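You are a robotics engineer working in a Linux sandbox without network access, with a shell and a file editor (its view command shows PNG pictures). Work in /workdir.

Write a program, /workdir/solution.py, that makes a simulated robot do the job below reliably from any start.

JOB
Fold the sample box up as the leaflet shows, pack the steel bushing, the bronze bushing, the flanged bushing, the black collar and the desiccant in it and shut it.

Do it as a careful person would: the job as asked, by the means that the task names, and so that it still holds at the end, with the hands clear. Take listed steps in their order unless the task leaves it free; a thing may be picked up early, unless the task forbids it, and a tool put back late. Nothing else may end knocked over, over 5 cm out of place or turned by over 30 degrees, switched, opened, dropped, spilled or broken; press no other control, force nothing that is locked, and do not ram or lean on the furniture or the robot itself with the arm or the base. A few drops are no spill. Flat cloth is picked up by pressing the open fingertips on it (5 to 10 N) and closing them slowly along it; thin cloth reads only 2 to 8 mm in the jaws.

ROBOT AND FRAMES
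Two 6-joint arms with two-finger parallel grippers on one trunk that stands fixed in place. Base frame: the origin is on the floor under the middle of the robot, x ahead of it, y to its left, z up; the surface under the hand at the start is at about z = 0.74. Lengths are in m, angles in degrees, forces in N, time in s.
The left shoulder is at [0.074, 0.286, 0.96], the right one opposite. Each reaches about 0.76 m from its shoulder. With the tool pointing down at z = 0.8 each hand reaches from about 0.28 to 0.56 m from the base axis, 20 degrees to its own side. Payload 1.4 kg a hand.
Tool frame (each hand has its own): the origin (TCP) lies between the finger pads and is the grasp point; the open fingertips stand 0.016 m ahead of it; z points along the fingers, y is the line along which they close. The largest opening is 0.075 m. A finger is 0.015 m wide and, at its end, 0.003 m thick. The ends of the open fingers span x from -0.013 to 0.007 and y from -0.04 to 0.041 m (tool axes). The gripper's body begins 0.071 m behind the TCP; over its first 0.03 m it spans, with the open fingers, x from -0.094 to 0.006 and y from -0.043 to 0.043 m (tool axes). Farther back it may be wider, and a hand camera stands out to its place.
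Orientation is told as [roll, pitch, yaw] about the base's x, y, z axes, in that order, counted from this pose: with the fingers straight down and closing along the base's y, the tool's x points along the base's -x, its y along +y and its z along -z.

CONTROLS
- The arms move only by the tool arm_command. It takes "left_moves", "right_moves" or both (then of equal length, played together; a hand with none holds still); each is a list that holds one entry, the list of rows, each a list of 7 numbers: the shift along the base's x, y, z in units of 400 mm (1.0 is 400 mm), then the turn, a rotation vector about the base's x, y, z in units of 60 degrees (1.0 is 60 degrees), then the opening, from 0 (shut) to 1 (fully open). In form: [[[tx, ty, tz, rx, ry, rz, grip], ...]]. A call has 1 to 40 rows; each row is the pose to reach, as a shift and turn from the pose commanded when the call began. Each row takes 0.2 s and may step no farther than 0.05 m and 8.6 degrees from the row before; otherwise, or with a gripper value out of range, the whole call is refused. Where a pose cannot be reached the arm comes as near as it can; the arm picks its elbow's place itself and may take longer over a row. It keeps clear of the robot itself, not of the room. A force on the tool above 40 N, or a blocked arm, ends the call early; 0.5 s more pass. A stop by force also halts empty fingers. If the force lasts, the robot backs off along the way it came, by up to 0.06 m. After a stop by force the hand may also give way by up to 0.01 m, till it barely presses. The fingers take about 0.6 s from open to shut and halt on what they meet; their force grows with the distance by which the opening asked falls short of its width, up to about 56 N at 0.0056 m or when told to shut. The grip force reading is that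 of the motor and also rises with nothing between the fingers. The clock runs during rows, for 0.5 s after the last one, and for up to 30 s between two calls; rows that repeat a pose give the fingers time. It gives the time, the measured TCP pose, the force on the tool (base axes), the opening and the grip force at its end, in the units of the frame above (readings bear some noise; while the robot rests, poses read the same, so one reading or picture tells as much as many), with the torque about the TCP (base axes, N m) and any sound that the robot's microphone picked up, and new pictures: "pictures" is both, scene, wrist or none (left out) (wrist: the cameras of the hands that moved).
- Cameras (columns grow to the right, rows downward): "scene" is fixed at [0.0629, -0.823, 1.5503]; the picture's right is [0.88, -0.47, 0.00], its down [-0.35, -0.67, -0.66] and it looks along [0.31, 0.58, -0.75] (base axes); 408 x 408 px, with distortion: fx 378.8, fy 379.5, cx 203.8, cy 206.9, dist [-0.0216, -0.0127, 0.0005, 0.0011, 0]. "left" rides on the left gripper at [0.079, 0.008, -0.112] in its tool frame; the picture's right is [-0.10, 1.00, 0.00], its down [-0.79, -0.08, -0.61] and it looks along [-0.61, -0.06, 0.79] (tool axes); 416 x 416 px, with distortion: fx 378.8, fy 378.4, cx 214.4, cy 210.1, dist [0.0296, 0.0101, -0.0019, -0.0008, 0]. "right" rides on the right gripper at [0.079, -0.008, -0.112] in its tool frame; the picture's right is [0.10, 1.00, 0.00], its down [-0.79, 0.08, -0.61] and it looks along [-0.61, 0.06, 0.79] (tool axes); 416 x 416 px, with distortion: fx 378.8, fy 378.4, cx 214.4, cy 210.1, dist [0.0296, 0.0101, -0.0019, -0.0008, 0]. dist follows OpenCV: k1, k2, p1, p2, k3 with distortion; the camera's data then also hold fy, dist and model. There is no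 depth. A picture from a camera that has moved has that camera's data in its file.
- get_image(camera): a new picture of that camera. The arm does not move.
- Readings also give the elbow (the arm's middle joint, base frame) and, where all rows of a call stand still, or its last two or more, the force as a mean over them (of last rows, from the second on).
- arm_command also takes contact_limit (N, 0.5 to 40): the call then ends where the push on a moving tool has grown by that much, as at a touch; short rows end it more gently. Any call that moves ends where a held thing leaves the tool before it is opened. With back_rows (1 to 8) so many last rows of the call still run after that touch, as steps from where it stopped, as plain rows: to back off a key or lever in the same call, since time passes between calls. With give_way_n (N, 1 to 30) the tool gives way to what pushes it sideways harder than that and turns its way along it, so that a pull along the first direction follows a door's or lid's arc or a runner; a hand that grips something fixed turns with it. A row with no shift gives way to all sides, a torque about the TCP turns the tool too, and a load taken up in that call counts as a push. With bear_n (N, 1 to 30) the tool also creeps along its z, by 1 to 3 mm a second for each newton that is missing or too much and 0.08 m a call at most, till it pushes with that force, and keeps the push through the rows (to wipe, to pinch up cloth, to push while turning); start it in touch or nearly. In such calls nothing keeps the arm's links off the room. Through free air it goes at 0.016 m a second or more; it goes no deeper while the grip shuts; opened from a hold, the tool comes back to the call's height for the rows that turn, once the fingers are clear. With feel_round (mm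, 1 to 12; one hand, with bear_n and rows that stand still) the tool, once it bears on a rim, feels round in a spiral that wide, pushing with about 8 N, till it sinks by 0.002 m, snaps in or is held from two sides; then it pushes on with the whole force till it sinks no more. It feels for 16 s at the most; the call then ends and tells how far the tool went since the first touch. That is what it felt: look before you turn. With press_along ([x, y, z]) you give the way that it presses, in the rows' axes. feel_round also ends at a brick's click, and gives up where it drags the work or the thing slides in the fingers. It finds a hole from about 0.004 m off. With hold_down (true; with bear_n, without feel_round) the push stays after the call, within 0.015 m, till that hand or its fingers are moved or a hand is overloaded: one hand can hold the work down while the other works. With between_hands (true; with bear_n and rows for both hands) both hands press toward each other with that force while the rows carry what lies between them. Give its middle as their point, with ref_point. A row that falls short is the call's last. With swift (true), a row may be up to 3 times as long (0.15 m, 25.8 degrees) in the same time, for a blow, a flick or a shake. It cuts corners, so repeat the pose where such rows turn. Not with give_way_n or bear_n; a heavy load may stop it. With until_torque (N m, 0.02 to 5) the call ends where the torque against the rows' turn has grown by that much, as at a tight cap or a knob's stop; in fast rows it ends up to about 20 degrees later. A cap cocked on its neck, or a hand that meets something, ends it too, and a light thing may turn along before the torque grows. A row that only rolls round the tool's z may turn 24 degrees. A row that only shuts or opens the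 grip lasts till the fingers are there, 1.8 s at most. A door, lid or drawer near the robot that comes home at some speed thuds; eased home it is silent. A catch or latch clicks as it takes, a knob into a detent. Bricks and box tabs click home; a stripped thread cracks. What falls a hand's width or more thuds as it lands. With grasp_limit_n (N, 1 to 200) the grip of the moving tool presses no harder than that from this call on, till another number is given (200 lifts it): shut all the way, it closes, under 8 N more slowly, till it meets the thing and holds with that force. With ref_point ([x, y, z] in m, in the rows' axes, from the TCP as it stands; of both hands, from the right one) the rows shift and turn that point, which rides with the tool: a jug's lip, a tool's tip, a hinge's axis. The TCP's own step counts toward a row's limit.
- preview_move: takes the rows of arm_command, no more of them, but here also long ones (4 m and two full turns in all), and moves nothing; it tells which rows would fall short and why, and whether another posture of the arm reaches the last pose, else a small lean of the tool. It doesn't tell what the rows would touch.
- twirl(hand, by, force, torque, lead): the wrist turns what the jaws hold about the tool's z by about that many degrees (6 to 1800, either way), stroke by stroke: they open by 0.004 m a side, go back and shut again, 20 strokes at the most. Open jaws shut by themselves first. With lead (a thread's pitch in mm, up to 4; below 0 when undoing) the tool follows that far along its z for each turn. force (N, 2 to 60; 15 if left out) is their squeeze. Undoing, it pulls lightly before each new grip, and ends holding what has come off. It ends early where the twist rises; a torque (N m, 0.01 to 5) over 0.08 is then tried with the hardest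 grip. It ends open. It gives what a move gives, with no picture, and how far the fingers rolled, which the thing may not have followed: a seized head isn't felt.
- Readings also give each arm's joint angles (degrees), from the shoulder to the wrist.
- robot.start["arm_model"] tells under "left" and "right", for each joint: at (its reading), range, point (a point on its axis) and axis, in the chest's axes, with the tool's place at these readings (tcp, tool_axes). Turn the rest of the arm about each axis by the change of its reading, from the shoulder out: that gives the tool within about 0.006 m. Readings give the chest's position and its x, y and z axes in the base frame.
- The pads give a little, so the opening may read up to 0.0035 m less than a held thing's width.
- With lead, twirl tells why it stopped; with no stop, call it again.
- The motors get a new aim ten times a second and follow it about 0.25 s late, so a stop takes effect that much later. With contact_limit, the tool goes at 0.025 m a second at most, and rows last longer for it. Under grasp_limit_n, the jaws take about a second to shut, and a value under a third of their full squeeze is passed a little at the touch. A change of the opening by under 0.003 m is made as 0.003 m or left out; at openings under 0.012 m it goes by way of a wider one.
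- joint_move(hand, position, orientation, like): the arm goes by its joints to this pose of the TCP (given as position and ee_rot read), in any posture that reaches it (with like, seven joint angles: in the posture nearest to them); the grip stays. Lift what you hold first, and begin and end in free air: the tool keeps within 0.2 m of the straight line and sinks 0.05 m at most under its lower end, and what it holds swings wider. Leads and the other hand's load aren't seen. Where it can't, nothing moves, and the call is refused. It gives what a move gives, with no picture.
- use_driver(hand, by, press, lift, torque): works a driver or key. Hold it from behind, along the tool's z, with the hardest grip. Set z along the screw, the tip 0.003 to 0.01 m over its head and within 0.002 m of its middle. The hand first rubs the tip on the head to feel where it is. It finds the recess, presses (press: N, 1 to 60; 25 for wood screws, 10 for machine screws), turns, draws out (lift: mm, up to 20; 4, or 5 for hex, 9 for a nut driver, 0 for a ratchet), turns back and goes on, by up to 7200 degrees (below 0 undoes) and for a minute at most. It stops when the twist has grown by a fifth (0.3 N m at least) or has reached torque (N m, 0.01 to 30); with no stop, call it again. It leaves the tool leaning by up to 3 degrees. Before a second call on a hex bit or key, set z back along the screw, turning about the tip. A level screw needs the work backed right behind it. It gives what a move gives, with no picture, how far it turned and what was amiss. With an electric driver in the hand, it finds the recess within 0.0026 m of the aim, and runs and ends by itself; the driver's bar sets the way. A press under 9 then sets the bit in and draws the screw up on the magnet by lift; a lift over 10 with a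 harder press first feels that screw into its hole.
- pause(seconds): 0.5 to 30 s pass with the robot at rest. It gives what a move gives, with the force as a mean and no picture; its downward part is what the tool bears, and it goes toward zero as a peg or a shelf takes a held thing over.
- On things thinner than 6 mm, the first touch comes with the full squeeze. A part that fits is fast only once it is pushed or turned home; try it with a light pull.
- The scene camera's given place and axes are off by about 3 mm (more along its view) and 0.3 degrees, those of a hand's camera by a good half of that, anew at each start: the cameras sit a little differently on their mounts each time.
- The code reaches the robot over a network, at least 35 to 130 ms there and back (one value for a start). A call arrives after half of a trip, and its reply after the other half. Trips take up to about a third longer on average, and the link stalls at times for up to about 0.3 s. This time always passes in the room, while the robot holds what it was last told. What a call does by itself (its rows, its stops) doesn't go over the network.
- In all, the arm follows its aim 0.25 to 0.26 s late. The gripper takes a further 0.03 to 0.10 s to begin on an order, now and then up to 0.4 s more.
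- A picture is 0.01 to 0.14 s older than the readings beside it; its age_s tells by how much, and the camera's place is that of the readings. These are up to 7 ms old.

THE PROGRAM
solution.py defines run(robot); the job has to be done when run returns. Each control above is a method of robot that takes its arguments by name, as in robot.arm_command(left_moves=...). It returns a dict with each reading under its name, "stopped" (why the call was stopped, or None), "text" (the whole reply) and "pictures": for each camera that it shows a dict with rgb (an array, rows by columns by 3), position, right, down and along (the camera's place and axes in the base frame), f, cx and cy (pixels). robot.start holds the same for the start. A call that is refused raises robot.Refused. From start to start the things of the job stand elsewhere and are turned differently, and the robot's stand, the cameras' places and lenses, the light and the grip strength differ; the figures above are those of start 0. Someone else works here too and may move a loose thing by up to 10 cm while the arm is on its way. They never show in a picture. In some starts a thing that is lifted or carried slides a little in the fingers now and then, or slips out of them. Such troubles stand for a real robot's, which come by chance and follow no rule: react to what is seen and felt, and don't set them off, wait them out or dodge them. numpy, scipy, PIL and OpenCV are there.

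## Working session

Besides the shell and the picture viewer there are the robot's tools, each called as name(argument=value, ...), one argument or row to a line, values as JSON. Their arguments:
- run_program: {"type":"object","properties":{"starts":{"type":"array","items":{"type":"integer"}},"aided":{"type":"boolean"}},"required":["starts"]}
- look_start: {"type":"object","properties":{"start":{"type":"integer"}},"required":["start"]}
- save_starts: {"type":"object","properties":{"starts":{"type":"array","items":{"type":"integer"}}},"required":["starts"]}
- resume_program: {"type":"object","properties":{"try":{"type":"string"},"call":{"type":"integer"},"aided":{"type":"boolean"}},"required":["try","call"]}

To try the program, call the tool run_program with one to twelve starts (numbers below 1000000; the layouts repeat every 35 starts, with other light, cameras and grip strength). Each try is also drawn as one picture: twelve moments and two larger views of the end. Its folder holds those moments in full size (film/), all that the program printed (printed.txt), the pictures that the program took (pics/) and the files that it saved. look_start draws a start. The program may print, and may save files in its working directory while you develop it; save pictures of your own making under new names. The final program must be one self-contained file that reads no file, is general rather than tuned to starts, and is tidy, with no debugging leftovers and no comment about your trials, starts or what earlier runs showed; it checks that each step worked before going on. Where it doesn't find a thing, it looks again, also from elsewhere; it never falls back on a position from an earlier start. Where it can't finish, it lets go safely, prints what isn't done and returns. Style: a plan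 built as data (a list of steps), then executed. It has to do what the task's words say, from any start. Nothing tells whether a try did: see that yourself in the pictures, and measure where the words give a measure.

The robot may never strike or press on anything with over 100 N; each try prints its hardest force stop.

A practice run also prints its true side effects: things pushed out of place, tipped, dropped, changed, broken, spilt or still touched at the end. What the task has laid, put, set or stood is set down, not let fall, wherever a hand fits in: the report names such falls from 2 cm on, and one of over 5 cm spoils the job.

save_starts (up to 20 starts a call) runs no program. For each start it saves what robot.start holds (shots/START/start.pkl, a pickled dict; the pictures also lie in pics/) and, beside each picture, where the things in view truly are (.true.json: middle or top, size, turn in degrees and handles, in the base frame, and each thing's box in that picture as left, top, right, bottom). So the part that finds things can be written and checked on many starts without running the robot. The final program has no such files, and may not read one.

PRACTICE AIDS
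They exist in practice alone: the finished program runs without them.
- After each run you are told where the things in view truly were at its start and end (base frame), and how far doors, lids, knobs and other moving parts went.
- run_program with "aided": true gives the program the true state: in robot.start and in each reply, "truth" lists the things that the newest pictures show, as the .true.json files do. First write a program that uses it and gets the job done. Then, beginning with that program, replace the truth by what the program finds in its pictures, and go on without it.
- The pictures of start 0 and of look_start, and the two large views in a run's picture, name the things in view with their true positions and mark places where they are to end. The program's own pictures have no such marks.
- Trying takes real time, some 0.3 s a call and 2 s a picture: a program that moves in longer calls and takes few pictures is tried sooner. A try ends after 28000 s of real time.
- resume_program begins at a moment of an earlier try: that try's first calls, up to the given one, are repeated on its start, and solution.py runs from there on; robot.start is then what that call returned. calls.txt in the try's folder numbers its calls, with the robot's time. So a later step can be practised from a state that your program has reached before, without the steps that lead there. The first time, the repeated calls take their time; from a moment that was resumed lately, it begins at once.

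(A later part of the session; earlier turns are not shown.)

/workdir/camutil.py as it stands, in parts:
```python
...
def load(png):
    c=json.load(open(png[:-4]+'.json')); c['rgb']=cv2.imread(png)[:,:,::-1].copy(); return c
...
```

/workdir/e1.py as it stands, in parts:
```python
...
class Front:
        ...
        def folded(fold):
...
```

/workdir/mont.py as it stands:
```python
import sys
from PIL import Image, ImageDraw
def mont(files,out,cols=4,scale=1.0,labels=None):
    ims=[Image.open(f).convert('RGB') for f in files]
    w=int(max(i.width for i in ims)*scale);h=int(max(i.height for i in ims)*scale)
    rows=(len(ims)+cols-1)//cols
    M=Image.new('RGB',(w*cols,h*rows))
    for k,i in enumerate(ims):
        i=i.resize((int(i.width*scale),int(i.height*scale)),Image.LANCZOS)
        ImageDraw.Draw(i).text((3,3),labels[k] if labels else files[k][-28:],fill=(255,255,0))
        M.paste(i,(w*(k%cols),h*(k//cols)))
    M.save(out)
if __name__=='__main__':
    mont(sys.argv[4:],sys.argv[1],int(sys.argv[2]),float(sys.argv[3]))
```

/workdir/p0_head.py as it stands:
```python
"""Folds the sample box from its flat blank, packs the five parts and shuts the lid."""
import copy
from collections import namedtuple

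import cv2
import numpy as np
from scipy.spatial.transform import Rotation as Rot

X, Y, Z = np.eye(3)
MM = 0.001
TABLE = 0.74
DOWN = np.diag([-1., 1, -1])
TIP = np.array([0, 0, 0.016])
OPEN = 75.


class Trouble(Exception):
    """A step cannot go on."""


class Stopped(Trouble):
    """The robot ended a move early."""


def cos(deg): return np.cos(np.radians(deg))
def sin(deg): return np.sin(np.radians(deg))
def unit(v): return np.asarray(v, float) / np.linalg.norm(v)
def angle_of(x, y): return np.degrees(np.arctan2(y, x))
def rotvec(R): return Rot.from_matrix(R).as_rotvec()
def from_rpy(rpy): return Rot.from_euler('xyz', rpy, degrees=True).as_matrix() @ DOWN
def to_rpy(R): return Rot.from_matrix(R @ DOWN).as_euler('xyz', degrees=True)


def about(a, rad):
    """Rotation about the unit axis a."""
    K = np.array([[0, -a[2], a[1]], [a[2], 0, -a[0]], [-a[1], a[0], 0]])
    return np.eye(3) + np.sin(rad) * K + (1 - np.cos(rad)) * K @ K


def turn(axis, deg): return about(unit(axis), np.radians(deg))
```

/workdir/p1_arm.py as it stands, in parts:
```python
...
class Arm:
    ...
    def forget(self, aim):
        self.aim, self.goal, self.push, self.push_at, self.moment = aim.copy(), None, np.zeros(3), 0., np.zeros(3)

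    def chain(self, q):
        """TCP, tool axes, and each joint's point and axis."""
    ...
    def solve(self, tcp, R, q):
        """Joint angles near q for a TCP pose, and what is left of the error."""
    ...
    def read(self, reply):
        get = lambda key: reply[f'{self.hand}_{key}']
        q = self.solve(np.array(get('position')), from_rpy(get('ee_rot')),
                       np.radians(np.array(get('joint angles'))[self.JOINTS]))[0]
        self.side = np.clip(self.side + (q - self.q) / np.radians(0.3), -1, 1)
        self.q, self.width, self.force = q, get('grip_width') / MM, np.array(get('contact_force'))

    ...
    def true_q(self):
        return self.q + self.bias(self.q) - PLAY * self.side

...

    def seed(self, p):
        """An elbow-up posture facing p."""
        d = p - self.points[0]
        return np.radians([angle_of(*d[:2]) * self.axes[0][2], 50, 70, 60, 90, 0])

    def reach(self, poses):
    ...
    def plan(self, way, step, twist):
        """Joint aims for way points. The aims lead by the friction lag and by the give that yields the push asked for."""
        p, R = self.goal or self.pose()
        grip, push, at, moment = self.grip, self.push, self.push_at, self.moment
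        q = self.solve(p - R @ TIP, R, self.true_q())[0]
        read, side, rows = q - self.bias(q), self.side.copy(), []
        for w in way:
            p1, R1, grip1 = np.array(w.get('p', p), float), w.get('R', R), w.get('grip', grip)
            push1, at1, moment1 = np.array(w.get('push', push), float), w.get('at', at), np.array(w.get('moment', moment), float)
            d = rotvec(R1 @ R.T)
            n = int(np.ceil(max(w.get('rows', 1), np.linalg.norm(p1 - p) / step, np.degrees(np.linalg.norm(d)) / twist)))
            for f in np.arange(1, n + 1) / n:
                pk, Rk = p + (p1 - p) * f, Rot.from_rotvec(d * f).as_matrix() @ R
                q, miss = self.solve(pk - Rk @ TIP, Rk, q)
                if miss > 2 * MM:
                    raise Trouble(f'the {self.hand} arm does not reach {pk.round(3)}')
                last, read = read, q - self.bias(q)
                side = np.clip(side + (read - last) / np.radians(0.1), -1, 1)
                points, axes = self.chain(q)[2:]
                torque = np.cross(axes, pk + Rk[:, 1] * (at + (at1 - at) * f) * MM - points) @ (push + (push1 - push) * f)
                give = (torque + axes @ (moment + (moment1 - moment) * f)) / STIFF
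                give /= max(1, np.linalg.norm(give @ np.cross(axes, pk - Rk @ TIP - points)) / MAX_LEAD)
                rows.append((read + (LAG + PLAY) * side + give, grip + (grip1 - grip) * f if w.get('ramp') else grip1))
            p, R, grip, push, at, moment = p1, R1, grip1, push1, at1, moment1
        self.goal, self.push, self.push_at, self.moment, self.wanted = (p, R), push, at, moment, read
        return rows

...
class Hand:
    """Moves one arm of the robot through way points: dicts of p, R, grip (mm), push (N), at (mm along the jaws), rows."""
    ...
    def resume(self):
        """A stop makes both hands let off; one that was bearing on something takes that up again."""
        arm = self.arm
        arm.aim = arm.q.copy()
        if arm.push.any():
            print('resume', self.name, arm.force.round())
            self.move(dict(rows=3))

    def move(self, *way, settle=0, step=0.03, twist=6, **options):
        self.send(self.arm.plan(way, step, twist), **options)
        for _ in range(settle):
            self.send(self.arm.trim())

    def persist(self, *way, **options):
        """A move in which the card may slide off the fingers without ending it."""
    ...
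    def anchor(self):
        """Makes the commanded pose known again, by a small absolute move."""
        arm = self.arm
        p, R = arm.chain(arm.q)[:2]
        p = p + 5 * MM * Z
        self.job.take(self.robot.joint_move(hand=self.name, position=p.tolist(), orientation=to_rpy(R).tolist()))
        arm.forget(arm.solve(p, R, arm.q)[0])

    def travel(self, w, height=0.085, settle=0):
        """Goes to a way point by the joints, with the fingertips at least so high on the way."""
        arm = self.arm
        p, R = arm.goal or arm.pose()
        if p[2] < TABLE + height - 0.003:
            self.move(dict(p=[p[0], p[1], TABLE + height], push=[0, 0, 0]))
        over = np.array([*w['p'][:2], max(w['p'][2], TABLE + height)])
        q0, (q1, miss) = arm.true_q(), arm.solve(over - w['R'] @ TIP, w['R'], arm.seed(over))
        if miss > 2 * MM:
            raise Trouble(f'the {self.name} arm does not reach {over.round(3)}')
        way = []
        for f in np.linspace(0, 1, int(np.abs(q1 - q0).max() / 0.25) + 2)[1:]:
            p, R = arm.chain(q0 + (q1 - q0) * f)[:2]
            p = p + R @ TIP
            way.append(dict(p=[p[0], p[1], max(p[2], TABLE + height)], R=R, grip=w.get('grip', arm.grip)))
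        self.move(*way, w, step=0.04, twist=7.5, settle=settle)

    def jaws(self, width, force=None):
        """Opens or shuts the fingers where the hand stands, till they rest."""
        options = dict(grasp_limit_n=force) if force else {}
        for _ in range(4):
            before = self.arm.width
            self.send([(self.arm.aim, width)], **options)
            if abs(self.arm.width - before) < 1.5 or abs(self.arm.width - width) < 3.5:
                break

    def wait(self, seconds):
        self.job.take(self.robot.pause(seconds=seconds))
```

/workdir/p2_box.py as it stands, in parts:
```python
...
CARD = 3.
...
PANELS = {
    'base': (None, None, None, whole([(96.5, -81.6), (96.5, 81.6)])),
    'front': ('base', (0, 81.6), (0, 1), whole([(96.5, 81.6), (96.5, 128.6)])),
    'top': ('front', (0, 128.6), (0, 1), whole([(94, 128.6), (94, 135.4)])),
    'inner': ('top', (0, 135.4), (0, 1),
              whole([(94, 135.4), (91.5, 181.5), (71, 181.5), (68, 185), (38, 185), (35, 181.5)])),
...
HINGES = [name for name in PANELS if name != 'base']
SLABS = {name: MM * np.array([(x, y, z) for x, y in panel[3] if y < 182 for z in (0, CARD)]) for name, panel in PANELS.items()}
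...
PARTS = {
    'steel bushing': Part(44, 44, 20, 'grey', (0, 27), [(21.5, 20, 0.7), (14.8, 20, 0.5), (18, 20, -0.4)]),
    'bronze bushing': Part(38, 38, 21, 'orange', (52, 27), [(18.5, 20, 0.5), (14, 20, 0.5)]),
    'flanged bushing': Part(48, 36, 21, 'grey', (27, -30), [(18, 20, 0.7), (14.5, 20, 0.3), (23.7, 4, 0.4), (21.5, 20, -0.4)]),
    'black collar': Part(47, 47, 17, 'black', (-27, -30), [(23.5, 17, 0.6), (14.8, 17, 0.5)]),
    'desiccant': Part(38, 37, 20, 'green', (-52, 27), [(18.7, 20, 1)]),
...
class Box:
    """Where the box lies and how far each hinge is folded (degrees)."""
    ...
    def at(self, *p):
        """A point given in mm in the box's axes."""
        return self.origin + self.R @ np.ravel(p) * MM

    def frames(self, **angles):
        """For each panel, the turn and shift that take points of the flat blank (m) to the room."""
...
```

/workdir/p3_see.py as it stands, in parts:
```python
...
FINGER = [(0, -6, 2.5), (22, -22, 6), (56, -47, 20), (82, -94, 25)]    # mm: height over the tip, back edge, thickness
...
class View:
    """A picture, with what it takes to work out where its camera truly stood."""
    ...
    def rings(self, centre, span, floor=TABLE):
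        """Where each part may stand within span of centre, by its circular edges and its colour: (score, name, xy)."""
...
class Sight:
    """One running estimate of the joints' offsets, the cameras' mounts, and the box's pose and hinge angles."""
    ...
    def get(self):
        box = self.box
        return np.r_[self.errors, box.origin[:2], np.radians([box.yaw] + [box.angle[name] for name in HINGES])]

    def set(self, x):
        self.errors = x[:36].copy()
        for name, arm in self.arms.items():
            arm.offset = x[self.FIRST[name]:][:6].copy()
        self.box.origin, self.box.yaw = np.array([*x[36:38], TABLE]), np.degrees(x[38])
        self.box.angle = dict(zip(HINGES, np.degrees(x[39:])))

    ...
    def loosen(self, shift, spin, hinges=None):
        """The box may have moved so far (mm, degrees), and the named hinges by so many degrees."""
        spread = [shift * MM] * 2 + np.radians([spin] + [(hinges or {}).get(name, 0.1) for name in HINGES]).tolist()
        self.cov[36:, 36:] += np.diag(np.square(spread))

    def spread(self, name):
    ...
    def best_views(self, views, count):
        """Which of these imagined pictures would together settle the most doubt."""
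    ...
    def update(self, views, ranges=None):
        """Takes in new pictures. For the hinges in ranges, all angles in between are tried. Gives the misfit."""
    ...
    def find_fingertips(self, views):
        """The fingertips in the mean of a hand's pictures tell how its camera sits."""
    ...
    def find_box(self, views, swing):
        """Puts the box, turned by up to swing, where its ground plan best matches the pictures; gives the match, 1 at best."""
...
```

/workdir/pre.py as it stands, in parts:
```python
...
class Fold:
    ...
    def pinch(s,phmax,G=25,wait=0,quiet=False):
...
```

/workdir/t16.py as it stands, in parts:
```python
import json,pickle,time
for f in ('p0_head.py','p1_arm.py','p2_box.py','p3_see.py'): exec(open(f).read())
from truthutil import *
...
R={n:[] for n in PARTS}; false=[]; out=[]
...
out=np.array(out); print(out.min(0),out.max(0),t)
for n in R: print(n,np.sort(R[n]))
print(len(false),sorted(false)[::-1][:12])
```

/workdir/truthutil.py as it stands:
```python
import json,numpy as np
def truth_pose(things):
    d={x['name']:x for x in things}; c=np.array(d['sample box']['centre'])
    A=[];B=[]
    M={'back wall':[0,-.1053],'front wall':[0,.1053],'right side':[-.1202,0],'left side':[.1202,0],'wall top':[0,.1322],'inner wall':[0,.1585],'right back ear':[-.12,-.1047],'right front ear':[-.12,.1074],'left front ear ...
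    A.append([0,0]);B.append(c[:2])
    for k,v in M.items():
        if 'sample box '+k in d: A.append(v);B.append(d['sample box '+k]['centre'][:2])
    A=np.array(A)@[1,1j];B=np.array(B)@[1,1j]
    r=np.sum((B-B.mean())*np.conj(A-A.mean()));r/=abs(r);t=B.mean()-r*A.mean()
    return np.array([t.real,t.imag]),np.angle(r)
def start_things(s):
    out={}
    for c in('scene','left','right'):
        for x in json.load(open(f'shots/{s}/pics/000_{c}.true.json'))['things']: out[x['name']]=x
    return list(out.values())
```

```bash
cd /workdir && python3 - <<'EOF'
s=open('t16.py').read()
s=s.replace("        false+=","""                if 'bushing' in n and n[0]!='b': M.append((n[:2],round(float(R[n][-1]-max([f[0] for f in F if f[1]!=n and np.linalg.norm(f[2]-q[:2])<0.035]+[0])),2)))
        false+=""").replace("R={n:[]","M=[];R={n:[]").replace("print(len(false),sorted(false)[::-1][:12])","print(sorted(M)); print(sorted(f for f in false if not f[4])[::-1][:6])").replace("for n in R: print(n,np.sort(R[n]))","")
open('t16.py','w').write(s)
EOF
python3 t16.py; python3 - <<'EOF'
import pickle,numpy as np
o=[]
for s in range(35):
    st=pickle.load(open(f'/workdir/shots/{s}/start.pkl','rb'))
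    for c,p in st['pictures'].items():
        im=p['rgb'][:200].astype(float); w=(im[...,0]-im[...,2])/(im.mean(2)+15); h,e=np.histogram(w,np.arange(-0.6,1.2,0.02)); k=e[:-1]<0.3
        o.append((round(e[:-1][k][h[k].argmax()],2),round(float(np.median(w[w>0.38])),2) if (w>0.38).sum()>3000 else 0,s,c[0]))
o.sort(); print([tuple(map(str,x)) for x in o[:4]+o[-6:]])
EOF
python3 mont.py v/m.png 3 0.7 shots/9/pics/000_scene.png shots/9/pics/000_right.png shots/9/pics/000_left.png
```

```text
miss 9 right [373.09 176.3 ]
[ 0.    0.44  0.02 -7.57 -6.92 -0.35] [34.    0.96  0.19  8.63  8.59  0.49] 0.49128246307373047
[('fl', 0.23), ('fl', 0.24), ('fl', 0.26), ('fl', 0.29), ('fl', 0.31), ('fl', 0.31), ('fl', 0.35), ('fl', 0.36), ('fl', 0.37), ('fl', 0.39), ('fl', 0.39), ('fl', 0.4), ('fl', 0.44), ('fl', 0.46), ('fl', 0.46), ('fl', 0.55), ('fl', 0.69), ('st', -0.15), ('st', -0.11), ('st', -0.09), ('st', -0.03), ('st', 0.01), ('st', 0.06), ('st', 0.11), ('st', 0.22), ('st', 0.3), ('st', 0.3)]
[('0.61', 'flang', 4, 'right', []), ('0.53', 'steel', 1, 'left', []), ('0.48', 'black', 3, 'right', []), ('0.45', 'desic', 34, 'left', []), ('0.44', 'flang', 27, 'left', []), ('0.40', 'flang', 9, 'left', [])]
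[('-0.24', '0', '7', 'l'), ('-0.24', '0', '33', 's'), ('-0.22', '0', '8', 'l'), ('-0.22', '0', '17', 'l'), ('0.06', '0', '21', 's'), ('0.06', '0.5', '16', 'r'), ('0.26', '0', '12', 'r'), ('0.28', '0', '8', 'r'), ('0.28', '0', '32', 'r'), ('0.28', '0', '33', 'r')]
```

View /workdir/v/m.png

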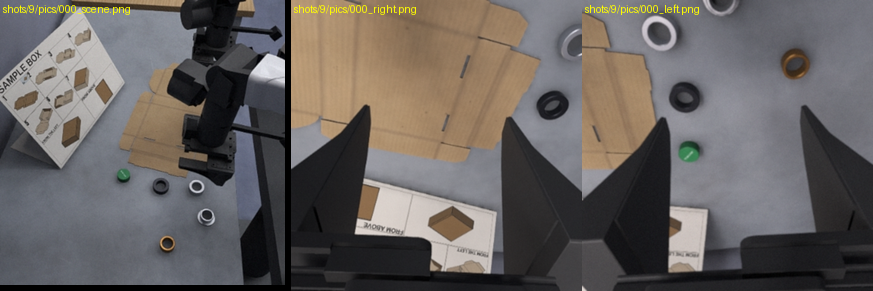

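```bash
cd /workdir && python3 - <<'EOF'
s=open('p2_box.py').read()
s=s.replace("[(18, 20, 0.7), (14.5, 20, 0.3), (23.7, 4, 0.4), (21.5, 20, -0.4)]","[(18, 20, 0.6), (14.5, 20, 0.25), (23.7, 4, 0.3), (21.5, 20, -0.4)]")
open('p2_box.py','w').write(s)
s=open('p0_head.py').read()
s=s.replace("from scipy.spatial","from scipy.optimize import linear_sum_assignment\nfrom scipy.spatial")
s=s.replace("def turn(axis, deg): return about(unit(axis), np.radians(deg))\n",'''def turn(axis, deg): return about(unit(axis), np.radians(deg))
def facing(heading, tilt): return turn(Z, heading) @ turn(Y, -tilt) @ DOWN
def above(w, mm, **more): return dict(w, p=w['p'] + mm * MM * Z, **more)
def drawn_back(w, mm, **more): return dict(w, p=w['p'] - mm * MM * w['R'][:, 2], **more)
''').replace("OPEN = 75.\n","OPEN = 75.\nNONE = np.zeros(3)\n")
open('p0_head.py','w').write(s)
s=open('p3_see.py').read()
s=s.replace('''        spread = [shift * MM] * 2 + np.radians([spin] + [(hinges or {}).get(name, 0.1) for name in HINGES]).tolist()
        self.cov[36:, 36:] += np.diag(np.square(spread))
''','''        creep = [(hinges or {}).get(name, 0.05 + abs(self.box.angle[name]) / 300) for name in HINGES]
        drift = np.radians(([0.02] * 6 + [0] * 6) * 2 + [0] * 12)
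        self.cov += np.diag(np.r_[drift, shift * MM, shift * MM, np.radians([spin] + creep)] ** 2)
''')
open('p3_see.py','w').write(s)
s=open('p1_arm.py').read()
s=s.replace("            print('resume', self.name, arm.force.round())\n","")
s=s.replace("                if miss > 2 * MM:\n                    raise Trouble(f'the {self.hand}","                if miss > 2 * MM and not w.get('rough'):\n                    raise Trouble(f'the {self.hand}")
s=s.replace('''    def seed(self, p):
        """An elbow-up posture facing p."""
        d = p - self.points[0]
        return np.radians([angle_of(*d[:2]) * self.axes[0][2], 50, 70, 60, 90, 0])
''','''    def bearing(self, p):
        return angle_of(*(p[:2] - self.points[0][:2]))

    def seed(self, p):
        """An elbow-up posture facing p."""
        return np.radians([self.bearing(p) * self.axes[0][2], 50, 70, 60, 90, 0])

    def posture(self, w):
        return self.solve(w['p'] - w['R'] @ TIP, w['R'], self.seed(w['p']))[0]
''')
a=s.index("    def travel(self"); b=s.index("    def jaws(self")
s=s[:a]+'''    def here(self):
        return dict(zip('pR', self.arm.goal or self.arm.pose()))

    def travel(self, w, height=60, settle=0):
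        """Goes to a way point by the joints, at least so high (mm) and as much higher as it takes to pass over everything."""
        arm, start, grip = self.arm, self.here(), w.get('grip', self.arm.grip)
        q0, q1, path = arm.true_q(), arm.posture(w), []
        for f in np.linspace(0, 1, int(np.abs(q1 - q0).max() / 0.08) + 2)[1:-1]:
            p, R = arm.chain(q0 + (q1 - q0) * f)[:2]
            path.append(dict(p=p + R @ TIP, R=R, grip=grip, rough=True))
        path = [dict(start, push=NONE, moment=NONE, rough=True), *path, dict(p=w['p'], R=w['R'], grip=grip, rough=True)]
        for level in TABLE + np.arange(height, 280, 15) * MM:
            way = [above(v, max(0, level - v['p'][2]) / MM) for v in path]
            if all(self.job.room(v, max(grip, arm.width)) > 11 for v in way[1:-1]):
                break
        self.move(*way, w, step=0.04, twist=7.5, settle=settle)

    def choose(self, options, poses):
        """The first of the options with which the most of its poses are in reach, and how many these are."""
        best = -1, None
        for option in options:
            way = poses(option)
            n = self.arm.reach(way)
            if n > best[0]:
                best = n, option
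            if n == len(way):
                break
        return best[::-1]

'''+s[b:]
s=s.replace('''    def wait(self, seconds):''','''    def pinch(self, force, low, high, what):
        self.jaws(0, force)
        if not low < self.arm.width < high:
            raise Trouble(f'the {self.name} hand has missed the {what}')

    def wait(self, seconds):''')
open('p1_arm.py','w').write(s)
EOF
cat > p4_job.py <<'EOF'


# ---------------------------------------------------------------- the work place

PARK = {'left': np.array([0.27, 0.33, 0.93]), 'right': np.array([0.30, -0.42, 0.93])}
CAMERA = np.array([0.079, 0, -0.128])                  # from the fingertips, in tool axes
SIGHTLINE = np.array([-sin(24), 0, cos(24)])           # through the part of a hand's picture that its fingers leave clear
FARTHEST_LOOK = 0.5                                    # keeps a looking hand off the leaflet's stand


@functools.lru_cache
def hand_points(width):
    """Points on the surface of a hand, in tool axes from between the fingertips."""
    heights, backs, thicknesses = np.transpose(FINGER)
    points = [(x, s * (width / 2 + y), -h) for h in (0, 8, 16, 24, 34, 44, 54, 66, 78) for s in (-1, 1)
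              for x in np.linspace(6, np.interp(h, heights, backs), 2 + h // 12) for y in (0, np.interp(h, heights, thicknesses))]
    points += [(x, y, z) for x in np.linspace(-94, 6, 9) for y in np.linspace(-43, 43, 8) for z in (-87, -117)]
    points += [(x, y, z) for x in (62, 76, 90, 105) for y in (-24, -8, 8, 24) for z in (-118, -138, -160)]
    return np.array(points) * MM


class Job:
    """The robot's hands and what is known of the box and the parts."""

    def __init__(self, robot):
        self.robot, self.box, self.parts, self.doubts, self.heard = robot, Box(), {}, {}, ''
        self.hands = {name: Hand(self, name) for name in PARK}
        self.left, self.right = self.hands.values()
        self.arms = {name: hand.arm for name, hand in self.hands.items()}
        self.sight = Sight(self.arms, self.box)
        self.first_views = {name: View(name, picture, self.arms) for name, picture in robot.start['pictures'].items()}
        self.table_from, self.packed = 0., []

    def take(self, reply):
        for arm in self.arms.values():
            arm.read(reply)
        self.heard += str(reply.get('heard', ''))
        return reply

    def view(self, name):
        return View(name, self.robot.get_image(camera=name)['pictures'][name], self.arms)

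    def other(self, hand):
        return self.left if hand is self.right else self.right

    def park(self, hand):
        if np.linalg.norm(hand.arm.pose()[0] - PARK[hand.name]) > 0.04:
            hand.travel(dict(p=PARK[hand.name], R=DOWN), height=85)

    def alone(self, hand):
        self.park(self.other(hand))
        return hand

    def room(self, w, width, skip=None):
        """How far (mm, up to 50) a hand at this way point stays from the box's panels and the parts."""
        points, gaps = w['p'] + hand_points(round(width)) @ w['R'].T, [50.]
        for name, (R, t) in self.box.frames().items():
            if name != 'base':
                local = (points - t) @ R
                gaps.append(np.linalg.norm(local - np.clip(local, SLABS[name].min(0), SLABS[name].max(0)), axis=1).min() / MM)
        for name, xy in self.parts.items():
            if name != skip:
                beside = np.linalg.norm(points[:, :2] - xy, axis=1) / MM - PARTS[name].diameter / 2
                over = (points[:, 2] - TABLE) / MM - PARTS[name].height - CARD
                gaps.append(np.hypot(np.maximum(beside, 0), np.maximum(over, 0)).min())
        return min(gaps)

    def viewpoints(self, hand, target, distance):
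        """The poses in reach from which the hand's camera has the target in clear view."""
        tcp, tool = self.other(hand).arm.chain(self.other(hand).arm.q)[:2]
        for swing, tilt in [(s, t) for t in (0, 22) for s in (0, 50, -50, 95, -95)] + [(0, -18), (0, 36)]:
            R = facing(hand.arm.bearing(target) + swing, tilt)
            w = dict(p=target - R @ (distance * SIGHTLINE + CAMERA), R=R, grip=OPEN)
            apart = min(np.linalg.norm(w['p'] - R[:, 2] * a - tcp + tool[:, 2] * b) for a in (0, 0.1, 0.2) for b in (0, 0.1, 0.2))
            if w['p'][0] < FARTHEST_LOOK and w['p'][2] > TABLE + 0.055 and apart > 0.19:
                if self.room(w, OPEN) > 20 and hand.arm.reach([w]):
                    yield w

    def view_from(self, hand, w):
        hand.travel(dict(w, rows=2))
        return self.view(hand.name)

    def telling_views(self, hand, count, distances=(0.25,)):
        """Pictures of the box from where they tell the most."""
        panels = ['base', *list(self.doubts)[:2]] if self.doubts else ['base', 'top', 'lid', 'near side', 'far side']
        corners = dict(zip(PANELS, self.box.corners()))
        poses = [w for name in panels for d in distances for w in self.viewpoints(hand, corners[name].mean(0), d)]
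        if not poses:
            raise Trouble(f'the {hand.name} hand cannot look at the box')
        imagined = [copy.copy(self.first_views[hand.name]) for _ in poses]
        for view, w in zip(imagined, poses):
            view.q = hand.arm.posture(w) - hand.arm.offset
        return [self.view_from(hand, poses[k]) for k in self.sight.best_views(imagined, count)]

    def expect(self, shift, spin, hinges=None):
        """Notes what a move should do: the box may slip (mm, degrees), and hinges end at (angle, lowest, highest)."""
        for name, (angle, low, high) in (hinges or {}).items():
            self.box.angle[name], self.doubts[name] = angle, (low, high)
        self.sight.loosen(shift, spin, {name: (high - low) / 4 for name, (_, low, high) in (hinges or {}).items()})

    def digest(self, views):
        """Takes in pictures of the box, unless they don't show it near where it was."""
        state, cov = self.sight.get(), self.sight.cov.copy()
        if self.sight.update(views, self.doubts) < 0.2:
            return True
        self.sight.set(state)
        self.sight.cov = cov
        return False

    def search(self, hand, swing=48):
        """Looks for the box all over the table: with the scene camera, and if that isn't enough with a hand's too."""
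        views, spots = [self.view('scene')], [np.array([0.44, y, TABLE]) for y in (-0.2, -0.4, 0)]
        while self.sight.find_box(views, swing) < 0.4:
            if not spots:
                raise Trouble('the box is not to be seen')
            views += [self.view_from(hand, w) for w in list(self.viewpoints(hand, spots.pop(0), 0.34))[:2]]
        self.sight.loosen(20, 6)
        self.sight.update(views)

    def look(self, hand, count=2):
        """Measures where the box is and how far its hinges are folded."""
        if not self.digest(self.telling_views(hand, count)):
            self.search(hand)
            if not self.digest(self.telling_views(hand, count + 1)):
                raise Trouble('the box does not look as it should')
        self.doubts = {}

    def arrive(self, hand, pose, height=60):
        """Brings the hand to pose(), which goes with the box, and makes sure from there that the box is still in place."""
        for _ in range(3):
            w = pose()
            hand.travel(w, height, settle=1)
            self.sight.loosen(1, 0.3)
            if not self.digest([self.view(hand.name)]):
                self.search(hand)
                self.look(hand)
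            elif np.linalg.norm(pose()['p'] - w['p']) < 8 * MM:
                return hand.move(pose())
        raise Trouble('the box does not stay where it was seen')

    def spot_parts(self, views, names, floor=TABLE):
        """The places of those of the named parts that the pictures show, in the box or outside it as floor tells."""
        spots = []
        for view in views:
            self.sight.place(view)
            ray = view.tool @ SIGHTLINE
            reach = (floor - view.p[2]) / ray[2]
            for score, name, xy in view.rings(view.p + ray * reach, 0.6 * reach, floor):
                inside = (np.abs(self.box.local([*xy, TABLE])[:2]) < (95, 80)).all()
                if name in names and inside == (floor > TABLE):
                    near = [spot for spot in spots if np.linalg.norm(next(iter(spot.values()))[1] - xy) < 0.02]
                    spots += [] if near else [{}]
                    spot = (near or spots[-1:])[0]
                    spot[name] = max(spot.get(name, (0, xy)), (score, xy), key=lambda entry: entry[0])
        scores = np.array([[spot.get(name, (0,))[0] for spot in spots] for name in names]).reshape(len(names), -1)
        pairs = zip(*linear_sum_assignment(scores, maximize=True))
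        return {names[i]: spots[j][names[i]][1] for i, j in pairs if scores[i, j] > 0.42}

    def survey(self):
        """Looks over the table till all parts that are not yet packed are found."""
        names, views, found = [name for name in PARTS if name not in self.packed], [], {}
        tour = [(self.left, x, y) for x, y in ((0.42, 0.2), (0.42, 0), (0.6, 0.02), (0.62, 0.24), (0.48, 0.38), (0.3, 0.12), (0.32, 0.36))]
        tour += [(self.right, x, y) for x, y in ((0.4, -0.05), (0.6, -0.1), (0.55, -0.3), (0.3, -0.2))]
        for hand, x, y in tour:
            w = next(self.viewpoints(self.alone(hand), np.array([x, y, TABLE]), 0.33), None)
            if w:
                views.append(self.view_from(hand, w))
                found = self.spot_parts(views, names)
            if len(found) == len(names) and len(views) > 3:
                break
        self.parts = {**{name: self.parts[name] for name in self.packed}, **found}

    def let_go(self):
        """Opens both hands and takes them clear of the work."""
        for hand in self.hands.values():
            if self.room(hand.here(), hand.arm.width) < 20 or hand.arm.pose()[0][2] < TABLE + 0.05:
                with contextlib.suppress(Trouble, self.robot.Refused):
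                    hand.arm.forget(hand.arm.aim)
                    hand.persist(dict(grip=min(OPEN, hand.arm.width + 16), rows=4, rough=True))
                    hand.persist(above(drawn_back(hand.here(), 45), 15, rough=True))
        for hand in self.hands.values():
            with contextlib.suppress(Trouble, self.robot.Refused):
                self.park(hand)
EOF
sed -i 's/^import copy$/import contextlib\nimport copy\nimport functools/' p0_head.py
cat > p5_fold.py <<'EOF'


# ---------------------------------------------------------------- finding and placing the blank

FLAT_Y, WALLED_Y = -0.29, -0.23                        # the box's place for the right hand alone, and for both hands
FAR_X = 0.39                                           # as far out as lets the hand round the box's far side


def find_blank(job):
    for hand in job.hands.values():
        hand.anchor()
    job.park(job.left)
    job.park(job.right)
    job.search(job.right, 180)
    job.table_from = min(corners[:, 0].min() for corners in job.box.corners())


def calibrate(job, name):
    """Learns from pictures of the blank how far the hand truly is from where it is read."""
    hand = job.alone(job.hands[name])
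    views = job.telling_views(hand, 8, (0.22, 0.31))
    job.sight.find_fingertips(views)
    job.expect(1, 0.3)
    if not job.digest(views):
        job.search(hand)
        raise Trouble(f'the {name} camera does not find the blank')


def drag(job, goal):
    """Slides the flat blank toward the goal under the open fingertips, and turns it square."""
    hand, box = job.right, job.box
    on = lambda spot: dict(p=box.at(*spot, CARD), R=box.R @ DOWN, grip=OPEN)
    spot = hand.choose([(-20, -50), (-40, -70), (-45, -120), (-45, -180)], lambda s: [above(on(s), 60), on(s)])[0]
    job.arrive(hand, lambda: above(on(spot), 30))
    way, spin = 1.1 * (goal + np.array([*spot, CARD]) * MM - on(spot)['p']), -1.12 * box.yaw
    end = dict(p=on(spot)['p'] + way, R=turn(Z, box.yaw + spin) @ DOWN)
    hand.move(above(on(spot), 6), settle=1)
    hand.move(on(spot), dict(push=-12 * Z, at=0, rows=2), dict(push=-12 * Z + 6 * unit(way)), end, step=0.012, twist=3)
    hand.move(dict(push=NONE), above(end, 90))
    job.expect(4 + 0.1 * np.linalg.norm(goal - box.origin) / MM, 1.5 + 0.15 * abs(spin))
    box.origin, box.yaw = goal, 0.
    job.digest([job.view('scene')])


def slide(job, goal):
    """Slides the box to the goal by its raised far side."""
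    hand, box, wall = job.right, job.box, Crease(job, 'far side')
    grasp = lambda z: wall.free(26 * cos(wall.start), z, 0, grip=36)
    moved = lambda w: dict(p=goal + box.local(w['p']) * MM, R=box.R.T @ w['R'])
    wall.choose(lambda: [grasp(70), grasp(26), moved(grasp(27)), moved(grasp(70))])
    job.arrive(hand, lambda: grasp(64))
    hand.move(grasp(26))
    hand.pinch(25, 1, 7, 'far side')
    hand.move(moved(grasp(27)), step=0.015, twist=3, settle=1)
    hand.jaws(30)
    hand.move(moved(grasp(80)))
    box.origin, box.yaw = goal, 0.
    job.expect(4, 2, {'far side': (wall.start, wall.start - 4, wall.start + 4)})


def place_box(job, side, y):
    """Brings the box square to where the hand can work on that side of it with the table under its fingers."""
    x = FAR_X if side == 'far' else np.clip(job.table_from + 0.11, FAR_X, 0.425)
    low, high = (x - 0.014, x + 0.012) if side == 'far' else (x - 0.01, 0.438)
    for _ in range(6):
        if low < job.box.origin[0] < high and abs(job.box.origin[1] - y) < 0.016 and abs(job.box.yaw) < 5:
            return
        job.alone(job.right)
        (slide if job.box.angle['far side'] > 70 else drag)(job, np.array([x, y, TABLE]))
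        job.look(job.right)
    raise Trouble('the box does not slide into place')


# ---------------------------------------------------------------- folding panels up from the table

# name: a point of the hinge, the length from there (mm), the angle at which it must come to rest, and the side it is worked from
CREASES = {
    'far side': ((96.5, 0), 47.3, 79, 'far'),
    'near side': ((-96.5, 0), 47.3, 79, 'near'),
    'inner': ((-18, 132), 49.5, 70, 'far'),
    'far wing': ((91.9, -219), 38.1, 79, 'far'),
    'near wing': ((-91.9, -219), 38.1, 79, 'near'),
    'flap': ((-20, -281.5), 38.5, 78, 'near'),
}


class Crease:
    """The right hand across a hinge. x runs outward from the hinge and z up, in mm; roll leans the hand inward."""

    def __init__(self, job, name):
        self.job, self.hand, self.box, self.name = job, job.right, job.box, name
        self.hinge, self.length = CREASES[name][:2]
        self.out = np.array([*PANELS[name][2], 0.])
        self.start = max(0., self.box.angle[name] + (self.box.angle['top'] if name == 'inner' else 0))
        self.camera, self.pitch = 1, 0

    def free(self, x, z, roll, **more):
        """The middle between the fingertips at x, z."""
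        down, side = self.out * sin(roll) - Z * cos(roll), np.cross(self.out, Z) * self.camera
        R = self.box.R @ np.array([side, np.cross(down, side), down]).T @ turn(Y, self.pitch)
        p = self.box.at([*self.hinge, z + 5.5 * abs(sin(self.pitch))] + self.out * x)
        return {'p': p, 'R': R, 'push': NONE, **more}

    def planted(self, inset, roll, width, press=0, **more):
        """The inner fingertip presses on the card, inset from the hinge."""
        x, z = -inset + width / 2 * cos(roll), CARD + width / 2 * sin(roll)
        return self.free(x, z, roll, **{'push': -press * Z, 'at': self.camera * width / 2, **more})

    def choose(self, poses):
        """Settles which way round the hand stands and how it leans along the hinge; gives how many poses are in reach."""
        def stood(stance):
            self.pitch, self.camera = stance
            return poses()
        (self.pitch, self.camera), n = self.hand.choose([(p, c) for p in (0, 8, -8, 16, -16) for c in (1, -1)], stood)
        return n

    def expect(self, angle, high):
        top = {'top': (angle / 16 + 1, 0, 8)} if self.name == 'inner' else {}
        self.job.expect(7, 1.5, {self.name: (angle, 0, high), **top})

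    def prise(self, inset=7, press=24):
        """One fingertip holds the card down by the hinge; the other squeezes the panel's edge and levers it up."""
        hand, L, start = self.hand, self.length, self.start
        touch = (L * cos(start) + inset) * cos(3) - (L * sin(start) - CARD) * sin(3)
        wide = lambda up: above(self.planted(inset, -3, touch + 7, grip=touch + 7), up)

        def lifted(angle):
            edge = np.array([inset + L * cos(angle), L * sin(angle) - CARD - L * sin(start)])
            push = -press * (Z + 0.15 * self.box.R @ self.out)
            return self.planted(inset, angle_of(*edge), np.linalg.norm(edge), push=push, rows=4)

        angles = start + np.arange(14, 45, 6)
        n = self.choose(lambda: [wide(60), wide(0)] + [lifted(a) for a in angles]) - 2
        self.job.arrive(hand, lambda: wide(18))
        hand.move(wide(10), settle=2)
        self.expect(17, 33)
        hand.move(dict(wide(2), rows=3), dict(push=-press * Z, at=self.camera * touch / 4, rows=3))
        hand.persist(dict(p=self.planted(inset, -3, touch)['p'], grip=L - 5, rows=3), dict(rows=2), grasp_limit_n=14)
        for angle in angles[:max(n, 2)]:
            hand.persist(lifted(angle), dict(rows=12))
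            if hand.arm.width < L - 4.2:
                break
        hand.persist(self.planted(inset, 8, OPEN, press, grip=OPEN, ramp=True, rows=5), dict(push=NONE, rows=2),
                     above(self.planted(inset, 0, OPEN), 60))

    def bend(self):
        """The jaws close over the raised edge while the hand rises, which stands the panel up; leaning on sets the crease."""
        hand, L, start = self.hand, self.length, self.start
        bite = min(L * 0.45, L * sin(start))
        radius, deep = L - bite - 2, bite > 12
        gap = lambda a: min(L, (bite + CARD * cos(a)) * cos(a) / sin(a) + CARD * sin(a))
        rise = lambda a: self.free(L * cos(a) - gap(a) / 2, L * sin(a) - bite + 1.5, 0 if a > 30 else -2,
                                   push=-(7 if a < 45 else 3) * Z, at=0)
        over = lambda up: above(rise(start), up, push=NONE, grip=min(OPEN, gap(start) + 24))
        lean = lambda a: self.free(-radius * sin(a), radius * cos(a), a)
        rolls = np.arange(3, 55, 3) if deep else []
        rolls = rolls[:max(0, self.choose(lambda: [over(60), over(0), rise(90)] + [lean(a) for a in rolls]) - 3)]
        self.job.arrive(hand, lambda: over(bite + 12))
        hand.move(dict(over(0), rows=3), settle=1)
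        self.expect(*((83, 88) if deep else (26, 45)))
        hand.persist(dict(rise(start), rows=2), dict(grip=0, rows=5), grasp_limit_n=40)
        for angle in np.linspace(start, 90 if deep else 50, 5)[1:]:
            hand.persist(dict(rise(angle), rows=3))
        if len(rolls):
            hand.persist(*[lean(a) for a in rolls])
            if rolls[-1] < 52:
                self.sink(rolls[-1], bite, radius)
        hand.wait(10)
        hand.persist(*[lean(a) for a in rolls[::-2]], lean(-5) if deep else {})
        hand.persist(dict(grip=50, push=NONE, rows=3), self.free(10, 75, 0))

    def sink(self, roll, bite, radius):
        """Where the hand can lean no farther, the outer finger presses the panel on in loosened jaws."""
        def sunk(angle, press):
            half = bite * sin(angle - 90 - roll) / 2
            return self.free(radius * cos(angle) - half * cos(roll), radius * sin(angle) + 1.5 - half * sin(roll), roll,
                             push=-press * Z, at=0, rows=4)
        self.hand.persist(sunk(90 + roll, 4), sunk(max(130, 90 + roll), 7), sunk(142, 10), grasp_limit_n=6)


def fold_up(job, name, y):
    goal, side = CREASES[name][2:]
    for _ in range(9):
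        if Crease(job, name).start > goal:
            return
        place_box(job, side, y)
        crease = Crease(job, name)
        job.alone(job.right)
        if crease.length * sin(crease.start) < 4.6:
            crease.prise()
        else:
            crease.bend()
        job.look(job.right)
    raise Trouble(f'the {name} does not stay up')


def fold_ear(job, side, end):
    """Pinches an ear and turns it in, while bearing on the base's other corner so that the blank cannot spin."""
    hand, box, name = job.alone(job.right), job.box, f'{side} {end} ear'
    sx, sy = (-1 if side == 'near' else 1), (1 if end == 'front' else -1)

    def pose(angle, press=0, lean=88):
        p, R = box.on(name, sx * 122, sy * (113 + 5 * sx), **{name.replace(' ', '_'): angle, f'{side}_side': lean})
        camera = unit(R[:, 1] * [1, 1, 0]) * sx * sy
        moment = np.cross(box.at(sx * 96.5, -sy * 81.6, 0) - p, -press * Z)
        return dict(p=p, R=np.array([camera, np.cross(-Z, camera), -Z]).T, push=-press * Z, at=0, moment=moment)

    for _ in range(3):
        if box.angle[name] > 72:
            return
        place_box(job, side, FLAT_Y)
        start, lean = box.angle[name], box.angle[f'{side} side']
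        job.arrive(hand, lambda: above(pose(start, 0, lean), 35, grip=40))
        hand.move(pose(start, 0, lean), settle=1)
        way = [pose(angle, 5) for angle in np.arange(start, 141, 5)]
        way = way[:max(1, hand.arm.reach(way))]
        job.expect(5, 2.5, {name: (82, 0, 88), f'{side} side': (84, 78, 88)})
        hand.pinch(56, 1, 7, name)
        hand.move(dict(way[0], rows=4), *way)
        hand.wait(10)
        hand.move(*way[:-12:-1])
        hand.persist(dict(push=NONE, moment=NONE, rows=3), dict(grip=24, rows=4), above(hand.here(), 55))
        job.look(hand)
    raise Trouble(f'the {name} does not stay in')
EOF
cat > p6_shut.py <<'EOF'


# ---------------------------------------------------------------- the front wall and its lock

class Straddle:
    """Poses of the left hand across the front wall, by its outer fingertip's y and z (mm); a roll below zero leans it outward."""

    def __init__(self, job, x):
        self.box, self.x = job.box, x
        self.pitch = job.left.choose((25, 30, 35, 40), self.extremes)[0]

    def extremes(self, pitch):
        self.pitch = pitch
        return [self((83, 24), 0, 9), self((84, 36), 0, 36), self((120, 70), 0, 30)]

    def __call__(self, outer, roll, width, force=(0, 0), **more):
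        middle = np.array(outer) - width / 2 * np.array([cos(roll), sin(roll)])
        pitch = np.interp(roll, [-50, 0], [12, self.pitch])
        R = self.box.R @ turn(X, roll) @ turn(Y, -pitch) @ DOWN
        w = dict(p=self.box.at(self.x, *middle), R=R, grip=width, ramp=True, push=self.box.R @ [0, *force], at=0)
        return drawn_back(w, 5.5 * sin(pitch), **more)


def hold_base(job):
    """The right hand bears on the base, leaning away from the front wall."""
    hand, box = job.right, job.box
    on = lambda: dict(p=box.at(-18, -55, CARD + 2), R=box.R @ turn(X, 30) @ DOWN, grip=0)
    if not hand.arm.push.any():
        hand.travel(drawn_back(on(), 70))
        hand.move(above(on(), 8), settle=1)
        hand.move(on(), dict(push=-18 * Z, at=0, rows=3))


def raise_front(job):
    """The left hand lifts the front wall by the inner wall, far enough for a finger to get under it afterwards."""
    hand, box = job.left, job.box
    for _ in range(3):
        if box.angle['front'] > 10:
            return
        if not job.right.arm.push.any():
            place_box(job, 'far', WALLED_Y)
            hold_base(job)
        span, start, top, inner = Straddle(job, -45), box.angle['front'], box.angle['top'], box.angle['inner']

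        def held(front, slope, force=0, **more):
            spot = box.local(box.on('inner', 0, 158, front=front, top=top, inner=slope - front - top)[0])[1:]
            return span(spot, max(0, slope - 90), 0, force * np.array([-sin(front), cos(front)]), ramp=False, **more)

        job.arrive(hand, lambda: above(held(start, start + top + inner), 40, grip=34), height=85)
        hand.move(held(start, start + top + inner, grip=34), settle=1)
        job.expect(2, 1, {'front': (17, 0, 30), 'inner': (inner - 3, 45, 85)})
        hand.pinch(40, 1, 8, 'inner wall')
        hand.persist(*[held(a, 90 + a / 5, min(3.5, a / 4)) for a in np.arange(start, 41, 4)])
        hand.wait(6)
        hand.persist(held(28, 97), held(17, 95))
        hand.jaws(30)
        hand.move(above(held(17, 90, grip=30), 45))
        job.look(hand)
    raise Trouble('the front wall does not stay up')


def roll_in(job, span):
    """The outer finger pushes the front wall upright; the inner one then folds the inner wall down over the ears."""
    hand, box, start = job.left, job.box, job.box.angle['front']

    def under(front, force=0, off=0):
        p, R = box.on('front', 0, 81.6 + np.interp(front, [30, 88], [38, 36]), -off, front=front)
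        return span(box.local(p)[1:], -55, 72, force * (R[:, 2] @ box.R)[1:])

    if start < 30:
        entry = lambda: [span((150, 5), -55, 72), span((122, 7), -55, 72, rows=4)]
    else:
        entry = lambda: [under(start, 0, 6)]
    hand.travel(drawn_back(entry()[0], 50), height=100, settle=1)
    hand.move(entry()[0], settle=1)
    job.expect(3, 2, {'front': (89, 30, 90), 'top': (88, 0, 90), 'inner': (91, 70, 110)})
    hand.persist(*entry()[1:], *[under(a, 4 * (a - 30) / 58) for a in np.linspace(max(start, 33), 88, 9)])
    for outer, roll, width, force, squeeze in (
            ((84.5, 37), -55, 42, (-4, 0), 15), ((84.5, 36), -25, 38, (-2, -1.2), 15), ((84, 36), 0, 36, (-0.5, -2.5), 15),
            ((83.5, 26), 0, 32, (0, -6), 15), ((83, 24), 0, 0, (0, -6), 15), ((83, 24), 0, 0, (0, -6), 40)):
        hand.persist(span(outer, roll, max(width, 9), force, rows=8, grip=width), dict(rows=5), grasp_limit_n=squeeze)
    if not 6 < hand.arm.width < 14:
        raise Trouble('the inner wall does not fold down')


def on_wall_top(box, x, z):
    return dict(p=box.at(x, 77, z), R=box.R @ turn(X, 10) @ turn(Z, 90) @ DOWN, grip=0)


def lock_front(job):
    """Rolls the inner wall in, then presses on the wall's top while the left jaws work the tabs into their slots."""
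    left, right, box = job.left, job.right, job.box
    if not right.arm.push.any():
        place_box(job, 'far', WALLED_Y)
        hold_base(job)
    job.heard = ''
    roll_in(job, Straddle(job, -55))
    right.persist(dict(push=NONE, rows=2))
    right.travel(on_wall_top(box, 76, 70), height=85, settle=1)
    left.persist(dict(rows=3), grasp_limit_n=8)
    right.move(on_wall_top(box, 76, 55), settle=1)
    right.persist(dict(on_wall_top(box, 76, 51), push=-18 * Z, at=0, rows=6), dict(rows=5))
    for press in (18, 20, 24, 28, 28):
        clicked = 'click' in job.heard
        right.persist(dict(push=-press * Z, rows=4), dict(rows=3))
        for width in (13, 0, 13):
            left.persist(dict(grip=width, push=NONE, rows=8), grasp_limit_n=12 if clicked else 30)
        if clicked and press > 26:
            break
    right.persist(dict(push=NONE, rows=3), on_wall_top(box, 76, 80), dict(p=box.at(40, -80, 110)))
    left.jaws(40)
    left.persist(drawn_back(left.here(), 60))
    job.alone(right)
    if 'click' in job.heard:
        job.expect(3, 2, {f'{side} {name}': (89, 86, 91) for side in ('near', 'far') for name in ('side', 'front ear')})
    job.look(right, 3)
    if box.angle['front'] < 80:
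        raise Trouble('the inner wall does not lock')


# ---------------------------------------------------------------- the lid

def pin_base(job):
    """The left hand bears on the base, reaching in over the front wall."""
    hand, p = job.left, job.box.at(-25, -10, CARD + 2)
    for tilt in (20, 26, 32, 38):
        for swing in (0, -15, 15, -30):
            w = above(dict(p=p, R=facing(hand.arm.bearing(p) + swing, tilt), grip=0), 5 * sin(tilt))
            if hand.arm.reach([above(w, 70), w]) == 2 and job.room(w, 0) > 8:
                hand.travel(above(w, 8), height=75, settle=1)
                return hand.move(w, dict(push=-18 * Z, at=0, rows=3))
    raise Trouble('the left hand does not reach into the box')


def raise_back(job):
    """Creases the back wall by the far wing, while the box is empty and can be held down from inside."""
    hand, left, box = job.right, job.left, job.box

    def held(back, pitch, force=0, wing=88):
        p = box.on('far wing', 104, -171, back=back, lid=0, far_wing=wing)[0]
        R = box.R @ turn(X, 35 - back) @ turn(Y, -pitch) @ turn(Z, 90) @ DOWN
        return dict(p=p, R=R, push=force * box.frames(back=back, lid=0)['lid'][0][:, 2], at=0)

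    for _ in range(3):
        if box.angle['back'] > 28:
            return
        place_box(job, 'far', WALLED_Y)
        start = max(0, box.angle['back'])
        arc = lambda pitch: [held(a, pitch, min(2, a / 8)) for a in np.arange(start, 89, 4)]
        pitch, n = hand.choose((0, 10, 20, -10), lambda pitch: [drawn_back(held(start, pitch), 50)] + arc(pitch))
        job.arrive(hand, lambda: drawn_back(held(start, pitch), 45, grip=30))
        pin_base(job)
        hand.move(held(start, pitch), settle=1)
        job.expect(3, 1.5, {'back': (38, 0, 55), 'lid': (1, -5, 8), 'top': (85, 78, 90), 'inner': (95, 90, 102)})
        hand.pinch(50, 1, 7, 'far wing')
        way = arc(pitch)[:max(1, n - 1)]
        hand.persist(*way)
        hand.wait(10)
        hand.persist(*way[:12:-1], held(46, pitch))
        hand.jaws(30)
        hand.move(drawn_back(held(46, pitch), 45))
        home = unit((left.arm.points[0] - left.here()['p']) * [1, 1, 0])
        left.persist(dict(push=NONE, rows=2), dict(p=left.here()['p'] + 0.06 * Z + 0.03 * home),
                     dict(p=left.here()['p'] + 0.07 * Z + 0.17 * home))
        job.look(job.alone(hand))
    raise Trouble('the back wall does not stay up')


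def on_lid(box, back, lid, s, off, roll, force=0, **more):
    """The right hand's shut tip at the lid's outside, s mm from its hinge."""
    p, R = box.on('lid', -20, -128.8 - s, -off, back=back, lid=lid)
    return dict(p=p, R=box.R @ turn(X, roll) @ DOWN, push=force * R[:, 2], at=0, grip=0, **more)


def close_lid(job):
    """The right hand pushes the lid over. The left holds the front wall, and its inner finger guides the flap in."""
    left, right, box = job.left, job.right, job.box
    if box.angle['lid'] > 80:
        return
    job.look(job.alone(right))
    back, lid, span = box.angle['back'], box.angle['lid'], Straddle(job, -30)
    horn = lambda roll, width=12: span((73 + width * cos(roll), 43 + width * sin(roll)), roll, width, ramp=False)
    right.travel(on_lid(box, back, lid, 175, 35, 25), height=120)
    right.move(on_lid(box, back, lid, 118, 14, 38))
    left.travel(above(span((92, 35), -32, 32), 35), height=85, settle=1)
    left.move(span((92, 35), -32, 32), settle=1)
    left.move(dict(horn(-32), rows=4), settle=1)
    left.pinch(6, 7, 22, 'front wall')
    job.expect(8, 4, {'lid': (91, 20, 93), 'back': (90, 45, 91), 'flap': (89, 83, 95)})
    for b, a, force in ((50, 4, 0.5), (65, 8, 1), (80, 10, 1.5), (88, 20, 2), (89, 35, 2), (89, 50, 2), (89, 62, 2)):
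        if b + a > back + lid + 5:
            right.persist(on_lid(box, max(b, back), a, 105, 2, 38 - a / 7, force, rows=4))
    left.persist(dict(horn(-17), grip=0, rows=6))
    right.persist(*[on_lid(box, 89, a, 100, 2, 25, 2.5, rows=4) for a in (68, 74, 80, 84)])
    seated = box.local(right.arm.pose()[0])[2] < 72
    left.jaws(20)
    left.persist(drawn_back(left.here(), 45), span((135, 90), -35, 20))
    if seated:
        right.persist(on_lid(box, 90, 90, 105, 2, 15, 3, rows=4), on_lid(box, 90, 90, 105, 2, 15, 7, rows=4))
        right.wait(8)
    right.persist(dict(push=NONE, rows=3), on_lid(box, 85, 80 if seated else 20, 105, 50, 15, rows=8))
    job.look(job.alone(right), 3)
    if box.angle['lid'] < 85:
        raise Trouble('the lid does not stay shut')


def press_home(job):
    """Presses the front wall's top level again, since raising the back wall lifts it a little."""
    hand, box = job.alone(job.right), job.box
    job.arrive(hand, lambda: on_wall_top(box, 0, 75))
    hand.move(on_wall_top(box, 0, 56), settle=1)
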